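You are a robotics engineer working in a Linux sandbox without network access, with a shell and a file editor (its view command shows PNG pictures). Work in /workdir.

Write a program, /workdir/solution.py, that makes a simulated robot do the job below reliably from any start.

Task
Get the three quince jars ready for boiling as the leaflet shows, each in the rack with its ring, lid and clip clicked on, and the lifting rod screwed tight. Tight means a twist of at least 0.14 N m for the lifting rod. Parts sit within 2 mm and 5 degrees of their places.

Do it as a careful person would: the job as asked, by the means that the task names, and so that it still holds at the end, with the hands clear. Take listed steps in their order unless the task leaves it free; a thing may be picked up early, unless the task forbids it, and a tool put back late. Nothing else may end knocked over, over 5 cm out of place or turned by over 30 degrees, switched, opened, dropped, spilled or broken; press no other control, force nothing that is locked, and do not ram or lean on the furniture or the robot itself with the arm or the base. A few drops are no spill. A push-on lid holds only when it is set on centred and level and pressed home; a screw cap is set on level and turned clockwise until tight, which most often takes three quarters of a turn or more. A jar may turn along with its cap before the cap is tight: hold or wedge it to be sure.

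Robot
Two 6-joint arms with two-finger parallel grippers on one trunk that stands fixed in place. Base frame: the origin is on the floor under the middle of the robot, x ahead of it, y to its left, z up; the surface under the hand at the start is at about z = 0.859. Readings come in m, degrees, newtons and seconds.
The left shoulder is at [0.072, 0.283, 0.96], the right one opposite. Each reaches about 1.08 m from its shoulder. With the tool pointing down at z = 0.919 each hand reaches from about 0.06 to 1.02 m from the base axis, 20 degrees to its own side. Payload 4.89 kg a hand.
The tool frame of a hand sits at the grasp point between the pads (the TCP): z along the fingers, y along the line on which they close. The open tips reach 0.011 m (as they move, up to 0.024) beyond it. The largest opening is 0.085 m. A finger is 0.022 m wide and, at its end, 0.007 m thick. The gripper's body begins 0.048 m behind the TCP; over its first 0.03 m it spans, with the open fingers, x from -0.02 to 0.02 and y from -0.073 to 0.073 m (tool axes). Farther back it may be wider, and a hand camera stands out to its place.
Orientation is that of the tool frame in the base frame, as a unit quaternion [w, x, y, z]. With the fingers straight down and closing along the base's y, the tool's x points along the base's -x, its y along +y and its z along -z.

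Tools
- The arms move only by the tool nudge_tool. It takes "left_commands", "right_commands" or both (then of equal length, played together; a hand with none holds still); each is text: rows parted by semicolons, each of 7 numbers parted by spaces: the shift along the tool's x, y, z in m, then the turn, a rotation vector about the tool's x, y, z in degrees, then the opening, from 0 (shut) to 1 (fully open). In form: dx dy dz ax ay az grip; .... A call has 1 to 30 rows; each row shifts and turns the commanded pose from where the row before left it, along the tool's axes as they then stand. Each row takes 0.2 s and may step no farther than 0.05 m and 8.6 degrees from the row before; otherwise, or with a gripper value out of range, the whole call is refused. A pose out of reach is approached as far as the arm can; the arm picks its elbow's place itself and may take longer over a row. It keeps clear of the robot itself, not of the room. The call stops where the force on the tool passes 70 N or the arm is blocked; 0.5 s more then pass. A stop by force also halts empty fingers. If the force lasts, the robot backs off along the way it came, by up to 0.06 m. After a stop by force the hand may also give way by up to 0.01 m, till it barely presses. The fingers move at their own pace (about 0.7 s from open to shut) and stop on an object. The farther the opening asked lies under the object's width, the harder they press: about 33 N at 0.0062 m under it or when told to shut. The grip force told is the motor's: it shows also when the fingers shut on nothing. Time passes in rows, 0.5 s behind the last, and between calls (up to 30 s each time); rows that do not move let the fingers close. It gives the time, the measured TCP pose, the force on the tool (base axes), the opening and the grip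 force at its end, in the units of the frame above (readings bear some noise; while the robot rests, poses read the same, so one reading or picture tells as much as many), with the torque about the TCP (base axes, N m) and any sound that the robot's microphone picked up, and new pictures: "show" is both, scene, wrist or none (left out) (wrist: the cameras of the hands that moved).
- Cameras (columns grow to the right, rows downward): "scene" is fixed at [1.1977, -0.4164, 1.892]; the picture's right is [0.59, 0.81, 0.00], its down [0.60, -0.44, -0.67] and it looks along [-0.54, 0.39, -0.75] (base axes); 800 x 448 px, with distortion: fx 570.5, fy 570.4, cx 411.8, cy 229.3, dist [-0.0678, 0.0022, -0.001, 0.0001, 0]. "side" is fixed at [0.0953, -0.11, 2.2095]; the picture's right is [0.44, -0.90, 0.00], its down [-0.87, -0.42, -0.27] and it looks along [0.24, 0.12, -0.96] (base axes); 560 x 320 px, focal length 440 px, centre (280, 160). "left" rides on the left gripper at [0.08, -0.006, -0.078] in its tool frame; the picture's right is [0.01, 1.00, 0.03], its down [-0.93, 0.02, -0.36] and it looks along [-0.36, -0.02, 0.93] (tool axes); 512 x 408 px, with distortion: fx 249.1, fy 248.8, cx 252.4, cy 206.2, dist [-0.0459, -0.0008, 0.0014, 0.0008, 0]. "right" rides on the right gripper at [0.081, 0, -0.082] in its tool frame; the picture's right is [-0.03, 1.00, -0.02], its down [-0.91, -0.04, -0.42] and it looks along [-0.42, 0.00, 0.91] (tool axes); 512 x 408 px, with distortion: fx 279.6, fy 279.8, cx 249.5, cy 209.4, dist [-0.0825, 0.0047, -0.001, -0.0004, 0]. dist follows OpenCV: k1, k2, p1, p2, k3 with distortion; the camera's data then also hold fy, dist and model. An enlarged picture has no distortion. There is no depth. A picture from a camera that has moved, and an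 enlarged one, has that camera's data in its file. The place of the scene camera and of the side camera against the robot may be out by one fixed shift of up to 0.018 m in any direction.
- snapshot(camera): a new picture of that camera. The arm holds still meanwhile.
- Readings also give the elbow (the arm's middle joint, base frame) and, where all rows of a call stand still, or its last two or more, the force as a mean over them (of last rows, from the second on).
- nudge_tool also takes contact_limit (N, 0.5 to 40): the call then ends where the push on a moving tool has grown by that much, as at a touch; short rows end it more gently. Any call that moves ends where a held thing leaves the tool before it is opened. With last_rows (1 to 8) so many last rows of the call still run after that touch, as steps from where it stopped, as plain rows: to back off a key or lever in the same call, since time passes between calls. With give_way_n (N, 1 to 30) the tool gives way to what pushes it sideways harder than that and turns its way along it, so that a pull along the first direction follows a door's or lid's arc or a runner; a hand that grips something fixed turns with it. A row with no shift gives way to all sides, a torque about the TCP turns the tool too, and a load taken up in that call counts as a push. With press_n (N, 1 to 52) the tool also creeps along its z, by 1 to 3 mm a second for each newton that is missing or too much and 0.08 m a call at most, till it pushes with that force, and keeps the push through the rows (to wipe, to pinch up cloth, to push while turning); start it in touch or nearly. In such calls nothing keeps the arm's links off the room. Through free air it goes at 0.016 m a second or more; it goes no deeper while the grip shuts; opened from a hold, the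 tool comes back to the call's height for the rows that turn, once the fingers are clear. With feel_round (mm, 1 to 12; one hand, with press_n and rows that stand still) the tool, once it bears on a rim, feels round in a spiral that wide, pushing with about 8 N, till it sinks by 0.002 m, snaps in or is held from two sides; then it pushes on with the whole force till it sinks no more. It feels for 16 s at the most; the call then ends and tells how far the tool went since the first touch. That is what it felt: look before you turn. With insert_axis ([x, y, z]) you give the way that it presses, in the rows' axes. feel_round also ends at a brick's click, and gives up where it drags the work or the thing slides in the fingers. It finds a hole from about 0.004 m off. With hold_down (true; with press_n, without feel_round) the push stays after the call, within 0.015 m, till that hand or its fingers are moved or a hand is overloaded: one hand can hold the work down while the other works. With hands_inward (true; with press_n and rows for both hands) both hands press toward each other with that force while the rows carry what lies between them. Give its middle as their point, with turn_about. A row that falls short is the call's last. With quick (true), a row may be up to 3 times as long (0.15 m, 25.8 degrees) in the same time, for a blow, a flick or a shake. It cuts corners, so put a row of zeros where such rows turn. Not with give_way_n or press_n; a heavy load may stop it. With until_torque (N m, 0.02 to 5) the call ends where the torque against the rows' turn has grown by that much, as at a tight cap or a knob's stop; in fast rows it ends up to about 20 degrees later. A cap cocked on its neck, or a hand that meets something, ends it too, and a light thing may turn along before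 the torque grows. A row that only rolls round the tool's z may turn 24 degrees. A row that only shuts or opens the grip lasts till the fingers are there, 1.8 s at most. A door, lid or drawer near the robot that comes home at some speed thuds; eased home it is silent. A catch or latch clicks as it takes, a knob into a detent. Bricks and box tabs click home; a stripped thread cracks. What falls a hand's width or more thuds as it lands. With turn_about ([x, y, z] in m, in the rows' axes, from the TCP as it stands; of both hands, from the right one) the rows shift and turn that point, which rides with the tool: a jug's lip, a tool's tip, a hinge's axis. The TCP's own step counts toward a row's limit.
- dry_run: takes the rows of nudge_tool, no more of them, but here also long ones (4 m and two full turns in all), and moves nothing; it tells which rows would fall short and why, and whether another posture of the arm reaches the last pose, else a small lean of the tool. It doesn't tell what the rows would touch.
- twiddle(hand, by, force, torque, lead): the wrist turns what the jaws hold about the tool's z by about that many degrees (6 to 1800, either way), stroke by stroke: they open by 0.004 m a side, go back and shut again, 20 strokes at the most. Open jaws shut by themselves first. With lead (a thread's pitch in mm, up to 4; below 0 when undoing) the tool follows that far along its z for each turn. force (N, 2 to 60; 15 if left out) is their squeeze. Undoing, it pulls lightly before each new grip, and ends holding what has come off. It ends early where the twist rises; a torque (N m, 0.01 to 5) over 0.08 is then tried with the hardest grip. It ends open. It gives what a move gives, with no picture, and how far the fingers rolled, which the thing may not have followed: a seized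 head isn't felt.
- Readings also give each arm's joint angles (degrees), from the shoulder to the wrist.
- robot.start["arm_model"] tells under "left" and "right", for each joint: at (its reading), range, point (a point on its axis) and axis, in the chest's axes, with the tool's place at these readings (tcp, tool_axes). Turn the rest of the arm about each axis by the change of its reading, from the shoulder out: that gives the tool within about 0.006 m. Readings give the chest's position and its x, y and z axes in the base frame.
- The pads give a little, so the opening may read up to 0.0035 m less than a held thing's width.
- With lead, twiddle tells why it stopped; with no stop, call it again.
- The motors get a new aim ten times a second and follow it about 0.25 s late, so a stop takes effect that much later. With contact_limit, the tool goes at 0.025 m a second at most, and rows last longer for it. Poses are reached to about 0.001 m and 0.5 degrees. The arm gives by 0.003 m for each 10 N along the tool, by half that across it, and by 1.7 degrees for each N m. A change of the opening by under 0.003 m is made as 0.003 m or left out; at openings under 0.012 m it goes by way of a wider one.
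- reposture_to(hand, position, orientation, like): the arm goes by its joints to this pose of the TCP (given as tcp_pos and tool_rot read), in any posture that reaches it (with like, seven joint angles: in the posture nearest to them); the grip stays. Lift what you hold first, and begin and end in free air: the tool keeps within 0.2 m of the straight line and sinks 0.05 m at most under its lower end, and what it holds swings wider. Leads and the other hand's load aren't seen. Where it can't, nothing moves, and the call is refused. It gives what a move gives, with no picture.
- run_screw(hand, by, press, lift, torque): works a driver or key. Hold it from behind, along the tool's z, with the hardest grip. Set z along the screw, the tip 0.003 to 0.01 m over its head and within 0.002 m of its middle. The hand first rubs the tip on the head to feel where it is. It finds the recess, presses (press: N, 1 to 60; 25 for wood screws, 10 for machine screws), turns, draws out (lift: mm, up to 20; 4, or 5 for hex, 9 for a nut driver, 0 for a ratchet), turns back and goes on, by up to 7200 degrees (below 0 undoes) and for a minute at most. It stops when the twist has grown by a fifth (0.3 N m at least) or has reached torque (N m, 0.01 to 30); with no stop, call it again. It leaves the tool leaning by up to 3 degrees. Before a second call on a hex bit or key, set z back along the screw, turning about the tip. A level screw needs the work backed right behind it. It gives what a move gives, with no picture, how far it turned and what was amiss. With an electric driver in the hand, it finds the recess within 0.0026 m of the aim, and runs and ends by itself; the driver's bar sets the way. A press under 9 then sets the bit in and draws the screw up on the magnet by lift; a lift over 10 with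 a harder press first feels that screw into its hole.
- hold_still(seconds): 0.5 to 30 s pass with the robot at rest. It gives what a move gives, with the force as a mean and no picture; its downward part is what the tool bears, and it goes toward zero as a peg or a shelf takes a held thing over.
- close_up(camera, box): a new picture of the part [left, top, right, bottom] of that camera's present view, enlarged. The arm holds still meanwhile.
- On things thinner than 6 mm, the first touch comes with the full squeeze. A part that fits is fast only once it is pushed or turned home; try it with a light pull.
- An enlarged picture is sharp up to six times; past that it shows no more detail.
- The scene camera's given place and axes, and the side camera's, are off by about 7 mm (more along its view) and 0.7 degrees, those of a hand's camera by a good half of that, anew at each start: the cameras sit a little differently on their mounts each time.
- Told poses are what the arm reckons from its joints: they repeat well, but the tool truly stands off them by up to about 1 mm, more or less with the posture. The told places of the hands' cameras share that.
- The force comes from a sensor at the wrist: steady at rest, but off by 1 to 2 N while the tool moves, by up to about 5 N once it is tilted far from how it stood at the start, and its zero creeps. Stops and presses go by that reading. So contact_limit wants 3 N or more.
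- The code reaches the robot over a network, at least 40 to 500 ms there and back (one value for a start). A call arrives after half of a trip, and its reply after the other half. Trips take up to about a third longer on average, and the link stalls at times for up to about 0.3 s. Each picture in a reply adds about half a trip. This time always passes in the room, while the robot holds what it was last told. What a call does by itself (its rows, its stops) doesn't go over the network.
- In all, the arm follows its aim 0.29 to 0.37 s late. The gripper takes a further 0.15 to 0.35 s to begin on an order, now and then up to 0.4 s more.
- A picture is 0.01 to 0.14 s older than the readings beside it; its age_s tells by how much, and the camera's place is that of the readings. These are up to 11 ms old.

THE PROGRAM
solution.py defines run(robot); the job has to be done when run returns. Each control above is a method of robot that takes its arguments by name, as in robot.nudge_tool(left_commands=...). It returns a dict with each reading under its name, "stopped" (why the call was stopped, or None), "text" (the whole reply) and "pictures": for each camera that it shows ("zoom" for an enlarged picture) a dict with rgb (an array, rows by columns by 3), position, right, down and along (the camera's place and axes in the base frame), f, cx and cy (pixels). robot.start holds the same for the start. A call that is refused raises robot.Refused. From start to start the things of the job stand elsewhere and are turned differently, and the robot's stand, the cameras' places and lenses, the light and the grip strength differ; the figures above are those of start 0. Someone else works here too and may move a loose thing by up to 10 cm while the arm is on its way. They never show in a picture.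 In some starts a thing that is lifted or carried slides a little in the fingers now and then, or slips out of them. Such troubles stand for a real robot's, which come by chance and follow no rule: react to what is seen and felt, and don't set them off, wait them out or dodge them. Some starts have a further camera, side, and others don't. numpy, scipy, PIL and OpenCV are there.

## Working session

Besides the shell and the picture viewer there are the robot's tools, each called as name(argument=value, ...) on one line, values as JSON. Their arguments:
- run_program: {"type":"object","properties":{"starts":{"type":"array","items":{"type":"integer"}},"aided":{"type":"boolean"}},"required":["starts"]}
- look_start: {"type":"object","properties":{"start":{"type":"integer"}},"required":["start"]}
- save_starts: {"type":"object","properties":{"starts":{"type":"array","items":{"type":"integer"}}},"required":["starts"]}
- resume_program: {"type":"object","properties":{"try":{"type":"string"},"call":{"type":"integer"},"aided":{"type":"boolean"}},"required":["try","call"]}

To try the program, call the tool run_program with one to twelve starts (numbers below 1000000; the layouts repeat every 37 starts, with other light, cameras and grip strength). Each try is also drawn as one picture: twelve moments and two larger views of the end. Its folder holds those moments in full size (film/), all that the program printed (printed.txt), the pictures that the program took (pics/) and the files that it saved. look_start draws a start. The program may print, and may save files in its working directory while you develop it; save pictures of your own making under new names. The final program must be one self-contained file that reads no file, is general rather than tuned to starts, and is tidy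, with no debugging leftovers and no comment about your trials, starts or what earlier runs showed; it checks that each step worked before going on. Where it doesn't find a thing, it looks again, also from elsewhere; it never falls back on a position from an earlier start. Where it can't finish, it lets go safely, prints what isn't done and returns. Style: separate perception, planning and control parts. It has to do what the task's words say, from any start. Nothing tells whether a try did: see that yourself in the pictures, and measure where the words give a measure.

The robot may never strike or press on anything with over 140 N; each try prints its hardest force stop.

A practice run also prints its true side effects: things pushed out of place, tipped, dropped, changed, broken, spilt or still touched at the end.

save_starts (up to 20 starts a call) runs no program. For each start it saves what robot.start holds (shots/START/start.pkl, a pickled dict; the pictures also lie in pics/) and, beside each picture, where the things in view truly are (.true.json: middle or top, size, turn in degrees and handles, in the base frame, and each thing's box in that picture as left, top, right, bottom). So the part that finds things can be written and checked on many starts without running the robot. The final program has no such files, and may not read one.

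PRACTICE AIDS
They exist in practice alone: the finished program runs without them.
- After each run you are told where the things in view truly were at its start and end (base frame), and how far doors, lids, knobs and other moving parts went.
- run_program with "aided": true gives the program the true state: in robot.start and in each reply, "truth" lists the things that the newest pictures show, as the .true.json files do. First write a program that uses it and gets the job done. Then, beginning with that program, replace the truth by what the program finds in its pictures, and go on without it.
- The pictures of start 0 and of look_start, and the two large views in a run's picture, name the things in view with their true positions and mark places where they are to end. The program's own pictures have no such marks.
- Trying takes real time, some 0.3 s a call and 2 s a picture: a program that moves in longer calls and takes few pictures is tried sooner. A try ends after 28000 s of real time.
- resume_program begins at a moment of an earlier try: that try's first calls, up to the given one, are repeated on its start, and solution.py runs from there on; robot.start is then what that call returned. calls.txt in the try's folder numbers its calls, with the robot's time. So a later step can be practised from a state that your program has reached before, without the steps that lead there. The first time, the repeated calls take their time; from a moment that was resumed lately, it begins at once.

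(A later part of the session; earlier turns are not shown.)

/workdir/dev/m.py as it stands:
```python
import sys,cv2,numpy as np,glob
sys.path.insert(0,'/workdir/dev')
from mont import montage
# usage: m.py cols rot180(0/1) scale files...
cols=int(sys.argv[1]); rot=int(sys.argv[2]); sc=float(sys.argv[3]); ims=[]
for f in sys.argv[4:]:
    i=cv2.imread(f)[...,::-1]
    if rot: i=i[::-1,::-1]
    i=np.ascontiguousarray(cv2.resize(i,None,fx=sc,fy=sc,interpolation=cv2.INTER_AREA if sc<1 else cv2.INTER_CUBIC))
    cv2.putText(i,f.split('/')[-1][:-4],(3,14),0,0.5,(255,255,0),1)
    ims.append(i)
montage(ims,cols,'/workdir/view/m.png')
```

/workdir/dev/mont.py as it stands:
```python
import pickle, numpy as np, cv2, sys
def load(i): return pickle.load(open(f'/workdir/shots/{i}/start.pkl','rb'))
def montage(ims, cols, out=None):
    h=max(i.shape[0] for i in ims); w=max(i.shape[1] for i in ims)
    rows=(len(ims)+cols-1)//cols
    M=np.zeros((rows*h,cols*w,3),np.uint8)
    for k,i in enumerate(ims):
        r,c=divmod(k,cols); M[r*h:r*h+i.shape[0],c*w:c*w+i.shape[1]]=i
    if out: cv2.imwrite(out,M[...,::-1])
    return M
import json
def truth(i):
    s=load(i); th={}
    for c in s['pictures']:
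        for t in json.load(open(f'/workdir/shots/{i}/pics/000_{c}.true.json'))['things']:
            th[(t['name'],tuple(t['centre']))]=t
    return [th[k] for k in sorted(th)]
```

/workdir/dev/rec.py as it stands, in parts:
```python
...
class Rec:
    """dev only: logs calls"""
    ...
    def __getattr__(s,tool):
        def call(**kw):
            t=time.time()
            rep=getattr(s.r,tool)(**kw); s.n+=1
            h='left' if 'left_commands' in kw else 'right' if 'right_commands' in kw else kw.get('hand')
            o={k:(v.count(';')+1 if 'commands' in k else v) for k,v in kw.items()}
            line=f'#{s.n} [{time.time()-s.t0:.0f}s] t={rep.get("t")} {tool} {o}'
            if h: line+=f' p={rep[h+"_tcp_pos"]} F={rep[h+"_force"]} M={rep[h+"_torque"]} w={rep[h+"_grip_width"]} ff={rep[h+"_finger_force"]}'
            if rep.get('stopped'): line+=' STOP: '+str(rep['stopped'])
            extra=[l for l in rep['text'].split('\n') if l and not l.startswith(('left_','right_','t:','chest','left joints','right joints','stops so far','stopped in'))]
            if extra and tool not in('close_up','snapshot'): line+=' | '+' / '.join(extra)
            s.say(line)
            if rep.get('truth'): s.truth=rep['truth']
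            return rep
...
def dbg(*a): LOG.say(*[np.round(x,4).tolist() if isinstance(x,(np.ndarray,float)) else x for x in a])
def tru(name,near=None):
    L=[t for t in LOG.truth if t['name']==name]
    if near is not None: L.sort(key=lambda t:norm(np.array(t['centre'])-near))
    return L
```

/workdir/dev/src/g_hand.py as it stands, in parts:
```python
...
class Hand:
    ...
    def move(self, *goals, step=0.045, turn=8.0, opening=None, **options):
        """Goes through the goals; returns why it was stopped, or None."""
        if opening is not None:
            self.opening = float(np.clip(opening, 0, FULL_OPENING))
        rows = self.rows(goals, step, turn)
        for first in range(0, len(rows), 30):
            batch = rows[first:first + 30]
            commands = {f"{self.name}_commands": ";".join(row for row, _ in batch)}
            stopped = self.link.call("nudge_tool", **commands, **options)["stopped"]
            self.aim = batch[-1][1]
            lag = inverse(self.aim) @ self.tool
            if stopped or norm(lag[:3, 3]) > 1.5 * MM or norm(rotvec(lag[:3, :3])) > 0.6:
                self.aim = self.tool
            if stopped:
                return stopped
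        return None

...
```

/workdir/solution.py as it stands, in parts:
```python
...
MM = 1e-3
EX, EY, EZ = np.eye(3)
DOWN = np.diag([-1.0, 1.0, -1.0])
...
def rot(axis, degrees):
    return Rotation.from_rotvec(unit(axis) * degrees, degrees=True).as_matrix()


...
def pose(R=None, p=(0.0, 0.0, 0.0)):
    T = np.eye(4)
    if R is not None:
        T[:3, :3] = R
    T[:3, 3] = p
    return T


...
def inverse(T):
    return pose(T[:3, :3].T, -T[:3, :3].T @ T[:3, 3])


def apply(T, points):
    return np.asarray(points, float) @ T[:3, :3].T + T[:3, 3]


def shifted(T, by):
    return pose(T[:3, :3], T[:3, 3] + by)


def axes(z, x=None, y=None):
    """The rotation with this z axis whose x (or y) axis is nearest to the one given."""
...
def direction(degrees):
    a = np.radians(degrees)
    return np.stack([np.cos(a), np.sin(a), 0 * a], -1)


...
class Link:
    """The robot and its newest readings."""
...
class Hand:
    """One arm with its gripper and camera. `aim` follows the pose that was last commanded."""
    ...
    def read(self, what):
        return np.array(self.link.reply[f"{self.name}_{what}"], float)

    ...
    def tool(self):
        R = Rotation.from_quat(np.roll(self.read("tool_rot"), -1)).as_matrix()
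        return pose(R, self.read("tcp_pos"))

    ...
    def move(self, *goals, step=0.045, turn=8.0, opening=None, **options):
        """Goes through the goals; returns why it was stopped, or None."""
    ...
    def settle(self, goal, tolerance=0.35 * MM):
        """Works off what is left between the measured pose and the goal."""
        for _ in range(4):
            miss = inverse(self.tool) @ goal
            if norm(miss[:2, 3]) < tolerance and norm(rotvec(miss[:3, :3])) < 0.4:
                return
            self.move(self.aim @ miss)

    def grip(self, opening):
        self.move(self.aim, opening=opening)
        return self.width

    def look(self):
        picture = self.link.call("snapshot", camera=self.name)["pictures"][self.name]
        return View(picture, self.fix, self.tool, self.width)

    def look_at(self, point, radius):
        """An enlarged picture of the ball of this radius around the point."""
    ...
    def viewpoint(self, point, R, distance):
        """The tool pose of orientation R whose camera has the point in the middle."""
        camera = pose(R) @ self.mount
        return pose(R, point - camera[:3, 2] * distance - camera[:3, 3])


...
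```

```bash
cd /workdir; D=$(ls -dt runs/*|head -1); echo $D; grep -E -A1 "STOP|\||^[^#]" $D/log.txt | grep -v -E "^--|snapshot|close_up" | sed "s/nudge_tool//; s/_commands//" | cut -c1-185;  python3 dev/m.py 4 1 0.65 $D/pics/*zoom.png
```

```text
runs/009_start29
#9 [12s] t=147.8  {'right': 14, 'contact_limit': 3} p=[0.5888, -0.1906, 0.9136] F=[0.2, -0.3, 0.9] M=[0.01, 0.01, 0.02] w=0.0201 ff=0.1 STOP: stopped in row 11 (right hand): the force o
{'name': 'rubber ring', 'centre': [0.556, -0.182, 0.891], 'size': [0.065, 0.053, 0.003], 'yaw': -15.0, 'tilt': 0, 'foot_top_z': [0.89, 0.892]}
#10 [18s] t=149.2  {'right': 1} p=[0.5888, -0.1906, 0.9138] F=[0.3, -0.5, 0.9] M=[0.0, 0.08, 0.03] w=0.0112 ff=32.9
#17 [36s] t=160.1  {'right': 11, 'contact_limit': 4} p=[0.5818, 0.0042, 0.9643] F=[-0.5, -0.4, 1.0] M=[0.06, -0.06, 0.02] w=0.0112 ff=33.5 STOP: stopped in row 11 (right hand): the forc
  z err [0.0, 0.4, 0.714]
#18 [38s] t=161.6  {'right': 1} p=[0.5818, 0.0042, 0.9643] F=[-0.5, -0.5, 0.3] M=[0.06, -0.08, 0.02] w=0.0201 ff=0.0
{'name': 'rubber ring', 'centre': [0.548, 0.004, 0.942], 'size': [0.065, 0.053, 0.003], 'yaw': 1.0, 'tilt': 0, 'foot_top_z': [0.94, 0.943]}
#22 [42s] t=166.2  {'right': 9} p=[0.5415, -0.2701, 1.0475] F=[-0.5, -0.3, 0.0] M=[0.0, -0.07, 0.01] w=0.0201 ff=0.1
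#31 [53s] t=177.4  {'right': 14, 'contact_limit': 3} p=[0.5759, -0.276, 0.9137] F=[-0.3, -0.3, 0.6] M=[0.03, -0.05, 0.01] w=0.0201 ff=0.0 STOP: stopped in row 11 (right hand): the force
{'name': 'rubber ring', 'centre': [0.542, -0.27, 0.891], 'size': [0.065, 0.053, 0.003], 'yaw': -10.0, 'tilt': 0, 'foot_top_z': [0.89, 0.892]}
#32 [58s] t=178.9  {'right': 1} p=[0.5759, -0.276, 0.9139] F=[-0.8, -1.0, 0.6] M=[0.06, -0.07, 0.01] w=0.0112 ff=32.1
#40 [80s] t=192.8  {'right': 11, 'contact_limit': 4} p=[0.511, 0.0694, 0.9644] F=[-0.2, 0.0, 1.0] M=[-0.04, -0.02, 0.02] w=0.0112 ff=33.4 STOP: stopped in row 11 (right hand): the force
  z err [-0.2, 0.6, 0.814]
#41 [82s] t=194.3  {'right': 1} p=[0.511, 0.0694, 0.9645] F=[-0.3, 0.1, 0.2] M=[-0.03, -0.03, 0.02] w=0.0201 ff=0.0
{'name': 'rubber ring', 'centre': [0.477, 0.069, 0.942], 'size': [0.065, 0.053, 0.003], 'yaw': 0.0, 'tilt': 0, 'foot_top_z': [0.94, 0.943]}
#45 [87s] t=199.3  {'right': 11} p=[0.5281, -0.3497, 1.0482] F=[-0.1, 0.2, -0.1] M=[-0.05, 0.0, 0.02] w=0.0201 ff=0.1
#51 [96s] t=207.3  {'right': 14, 'contact_limit': 3} p=[0.4956, -0.3502, 0.9136] F=[0.1, -0.1, 0.2] M=[0.02, -0.02, 0.02] w=0.0201 ff=0.2 STOP: stopped in row 11 (right hand): the force
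{'name': 'rubber ring', 'centre': [0.53, -0.35, 0.891], 'size': [0.065, 0.053, 0.003], 'yaw': -180.0, 'tilt': 0, 'foot_top_z': [0.89, 0.892]}
#52 [100s] t=208.7  {'right': 1} p=[0.4956, -0.3502, 0.9137] F=[0.0, -0.2, 0.5] M=[0.0, 0.01, 0.02] w=0.0112 ff=33.5
#60 [121s] t=220.9  {'right': 11, 'contact_limit': 4} p=[0.4127, -0.0252, 0.9645] F=[-0.7, -0.5, 0.6] M=[0.04, -0.09, 0.03] w=0.0112 ff=32.6 STOP: stopped in row 11 (right hand): the fo
  z err [0.4, 0.1, 0.914]
#61 [123s] t=222.6  {'right': 1} p=[0.4127, -0.0252, 0.9646] F=[-0.3, -0.1, 0.3] M=[0.0, -0.03, 0.04] w=0.0201 ff=0.0
{'name': 'rubber ring', 'centre': [0.447, -0.025, 0.942], 'size': [0.065, 0.053, 0.003], 'yaw': 180.0, 'tilt': 0, 'foot_top_z': [0.94, 0.943]}
#65 [127s] t=226.6  {'right': 5} p=[0.4427, -0.1287, 1.0474] F=[-0.2, 0.1, 0.5] M=[-0.03, -0.01, 0.02] w=0.0201 ff=0.0
#81 [152s] t=249.5  {'right': 11, 'contact_limit': 4} p=[0.5428, 0.0039, 0.9668] F=[-0.5, -0.4, 0.3] M=[0.0, -0.05, 0.05] w=0.0535 ff=32.8 STOP: stopped in row 11 (right hand): the forc
  z err [1.0, 0.1, 1.6603]
#82 [155s] t=251.0  {'right': 1} p=[0.5428, 0.0039, 0.9668] F=[-0.4, -0.3, 0.2] M=[0.03, -0.06, 0.04] w=0.0637 ff=0.0
{'name': 'glass lid', 'centre': [0.543, 0.004, 0.95], 'size': [0.053, 0.053, 0.014], 'yaw': -172.0, 'tilt': 0, 'foot_top_z': [0.943, 0.957]}
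#86 [159s] t=255.6  {'right': 9} p=[0.3473, -0.2564, 1.0459] F=[-0.3, 0.0, 0.2] M=[-0.02, -0.04, 0.01] w=0.0637 ff=0.0
#99 [177s] t=274.8  {'right': 11, 'contact_limit': 4} p=[0.4716, 0.0691, 0.9728] F=[-0.4, -0.6, 0.6] M=[0.06, -0.03, 0.05] w=0.0 ff=25.1 STOP: stopped in row 9 (right hand): the force o
  z err [0.4, 0.3, 7.6603]
#100 [180s] t=276.6  {'right': 1} p=[0.4715, 0.0692, 0.973] F=[-0.2, 0.1, -0.1] M=[-0.02, -0.04, 0.05] w=0.0637 ff=0.0
{'name': 'glass lid', 'centre': [0.543, 0.004, 0.95], 'size': [0.053, 0.053, 0.014], 'yaw': -172.0, 'tilt': 0, 'foot_top_z': [0.943, 0.957]}
#104 [185s] t=281.7  {'right': 11} p=[0.4128, -0.3624, 1.0449] F=[0.1, 0.5, 0.1] M=[-0.09, 0.03, 0.0] w=0.0637 ff=0.1
#117 [209s] t=303.3  {'right': 11, 'contact_limit': 4} p=[0.452, -0.0253, 0.9693] F=[0.2, -0.4, 0.1] M=[0.03, 0.01, 0.02] w=0.0541 ff=33.0 STOP: stopped in row 10 (right hand): the forc
  z err [-0.3, 0.0, 4.1603]
#118 [211s] t=304.7  {'right': 1} p=[0.4526, -0.0245, 0.9696] F=[-0.3, 0.1, 0.1] M=[-0.04, -0.05, 0.02] w=0.0637 ff=0.0
{'name': 'glass lid', 'centre': [0.453, -0.025, 0.95], 'size': [0.053, 0.053, 0.014], 'yaw': -67.0, 'tilt': 0, 'foot_top_z': [0.943, 0.957]}
#122 [215s] t=309.5  {'right': 9} p=[0.4499, -0.3003, 1.0476] F=[-0.3, 0.0, -0.1] M=[-0.01, -0.03, 0.04] w=0.0637 ff=0.1
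{'name': 'lifting rod', 'centre': [0.503, 0.405, 0.893], 'size': [0.032, 0.032, 0.143], 'yaw': 14.0, 'tilt': 86, 'foot_top_z': [0.873, 0.914]}
[]
```

View /workdir/view/m.png

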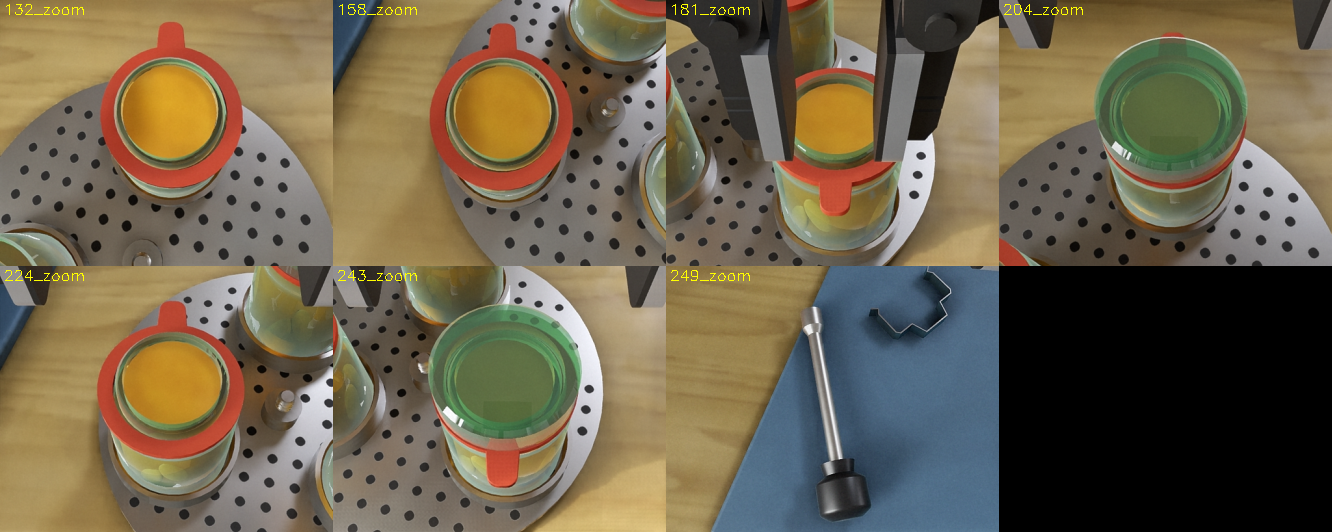

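```bash
cd /workdir
cat > dev/exp6.py <<'E'
def tipz(w): return 0.0107+np.sqrt(.05749**2-(w/2-.0055)**2)-.044
def run(robot):
    robot=Rec(robot); link=Link(robot); L=Hand(link,'left'); R=Hand(link,'right'); s=.989
    def fresh(H,name):
        H.look(); return tru(name)
    a=-direction(14)*np.cos(.07)+EZ*np.sin(.07); c=np.array([0.503,0.405,0.893])
    g=pose(rot(EZ,14)@rot(EY,4)@DOWN,c); g=g@pose(p=[0,0,-(tipz(.01)-.007)]); dbg(g[:3,0],a)
    L.grip(.03); L.move(shifted(g,EZ*.03)); L.move(g,step=.005,contact_limit=4); L.grip(0); L.move(shifted(g,EZ*.16))
    held=inverse(g)@pose(axes(a),c-a*.0725*s)
    h=pose(rot(EX,-45)@rot(EZ,90)@DOWN,[.52,.2,1.04]); L.move(h); rod=L.tool@held; dbg(fresh(L,'lifting rod'),apply(rod,[0,0,.0725*s]))
    gr=pose(axes(-rod[:3,2],x=-EX),apply(rod,[0,0,.125*s+tipz(.032)])); R.grip(.05); R.move(gr@pose(p=[0,0,-.06])); R.look(); R.move(gr,step=.01,contact_limit=5); R.look(); L.look()
    R.grip(0); dbg('both',L.read('force'),R.read('force')); L.grip(.035); L.move(L.aim@pose(p=[0,0,-.06])); L.look_at(apply(rod,[0,0,.07]),.09); R.look_at(apply(rod,[0,0,.07]),.08); L.move(pose(DOWN,[.48,.35,1.1]))
    st=np.array([.4887,.0152,.877]); g=pose(DOWN,st+EZ*((21.7+125)*MM*s+tipz(.032))); R.move(shifted(R.aim,EZ*.06),shifted(g,EZ*.1)); R.move(shifted(g,EZ*.008)); R.settle(shifted(g,EZ*.008)); dbg(fresh(R,'lifting rod'),R.tool[:3,3]); R.look_at(st+EZ*.03,.04)
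    L.move(L.viewpoint(st+EZ*.03,rot(EZ,-130)@rot(EY,-35)@DOWN,.3)); L.look_at(st+EZ*.03,.03)
    R.move(shifted(R.aim,-EZ*.02),step=.001,contact_limit=4); dbg(fresh(R,'lifting rod'),(R.tool-g)[:3,3]); L.look_at(st+EZ*.03,.03)
    for i in range(7):
        rep=link.call('twiddle',hand='right',by=360,lead=1.25,torque=.2); dbg(fresh(R,'lifting rod'),tru('bottling rack'),(R.tool-g)[:3,3],R.read('joint angles')); L.look_at(st+EZ*.03,.03)
E
cat dev/src/{a_,b_,c_,g_}*.py dev/rec.py dev/exp6.py > solution.py; tail -3 runs/009_start29/calls.txt
```

```text
212 311.6 s close_up
213 313.5 s nudge_tool
214 313.7 s snapshot
```

```bash
cd /workdir && ls && ls dev dev/src runs && cat dev/exp6.py
```

```text
dev
pics
runs
shots
solution.py
start0
view
dev:
cal_test.py
exp1.py
exp2.py
exp3.py
exp4.py
exp5.py
exp6.py
lib0.py
m.py
mont.py
plan_view.py
rec.py
src
t1.py
t2.py
t3.py
util.py

dev/src:
a_geometry.py
b_shapes.py
c_view.py
g_hand.py

runs:
003_start0
004_start15
004_start22
005_start15
006_start29
007_start29
008_start29
009_start29
def tipz(w): return 0.0107+np.sqrt(.05749**2-(w/2-.0055)**2)-.044
def run(robot):
    robot=Rec(robot); link=Link(robot); L=Hand(link,'left'); R=Hand(link,'right'); s=.989
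    def fresh(H,name):
        H.look(); return tru(name)
    a=-direction(14)*np.cos(.07)+EZ*np.sin(.07); c=np.array([0.503,0.405,0.893])
    g=pose(rot(EZ,14)@rot(EY,4)@DOWN,c); g=g@pose(p=[0,0,-(tipz(.01)-.007)]); dbg(g[:3,0],a)
    L.grip(.03); L.move(shifted(g,EZ*.03)); L.move(g,step=.005,contact_limit=4); L.grip(0); L.move(shifted(g,EZ*.16))
    held=inverse(g)@pose(axes(a),c-a*.0725*s)
    h=pose(rot(EX,-45)@rot(EZ,90)@DOWN,[.52,.2,1.04]); L.move(h); rod=L.tool@held; dbg(fresh(L,'lifting rod'),apply(rod,[0,0,.0725*s]))
    gr=pose(axes(-rod[:3,2],x=-EX),apply(rod,[0,0,.125*s+tipz(.032)])); R.grip(.05); R.move(gr@pose(p=[0,0,-.06])); R.look(); R.move(gr,step=.01,contact_limit=5); R.look(); L.look()
    R.grip(0); dbg('both',L.read('force'),R.read('force')); L.grip(.035); L.move(L.aim@pose(p=[0,0,-.06])); L.look_at(apply(rod,[0,0,.07]),.09); R.look_at(apply(rod,[0,0,.07]),.08); L.move(pose(DOWN,[.48,.35,1.1]))
    st=np.array([.4887,.0152,.877]); g=pose(DOWN,st+EZ*((21.7+125)*MM*s+tipz(.032))); R.move(shifted(R.aim,EZ*.06),shifted(g,EZ*.1)); R.move(shifted(g,EZ*.008)); R.settle(shifted(g,EZ*.008)); dbg(fresh(R,'lifting rod'),R.tool[:3,3]); R.look_at(st+EZ*.03,.04)
    L.move(L.viewpoint(st+EZ*.03,rot(EZ,-130)@rot(EY,-35)@DOWN,.3)); L.look_at(st+EZ*.03,.03)
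    R.move(shifted(R.aim,-EZ*.02),step=.001,contact_limit=4); dbg(fresh(R,'lifting rod'),(R.tool-g)[:3,3]); L.look_at(st+EZ*.03,.03)
    for i in range(7):
        rep=link.call('twiddle',hand='right',by=360,lead=1.25,torque=.2); dbg(fresh(R,'lifting rod'),tru('bottling rack'),(R.tool-g)[:3,3],R.read('joint angles')); L.look_at(st+EZ*.03,.03)
```

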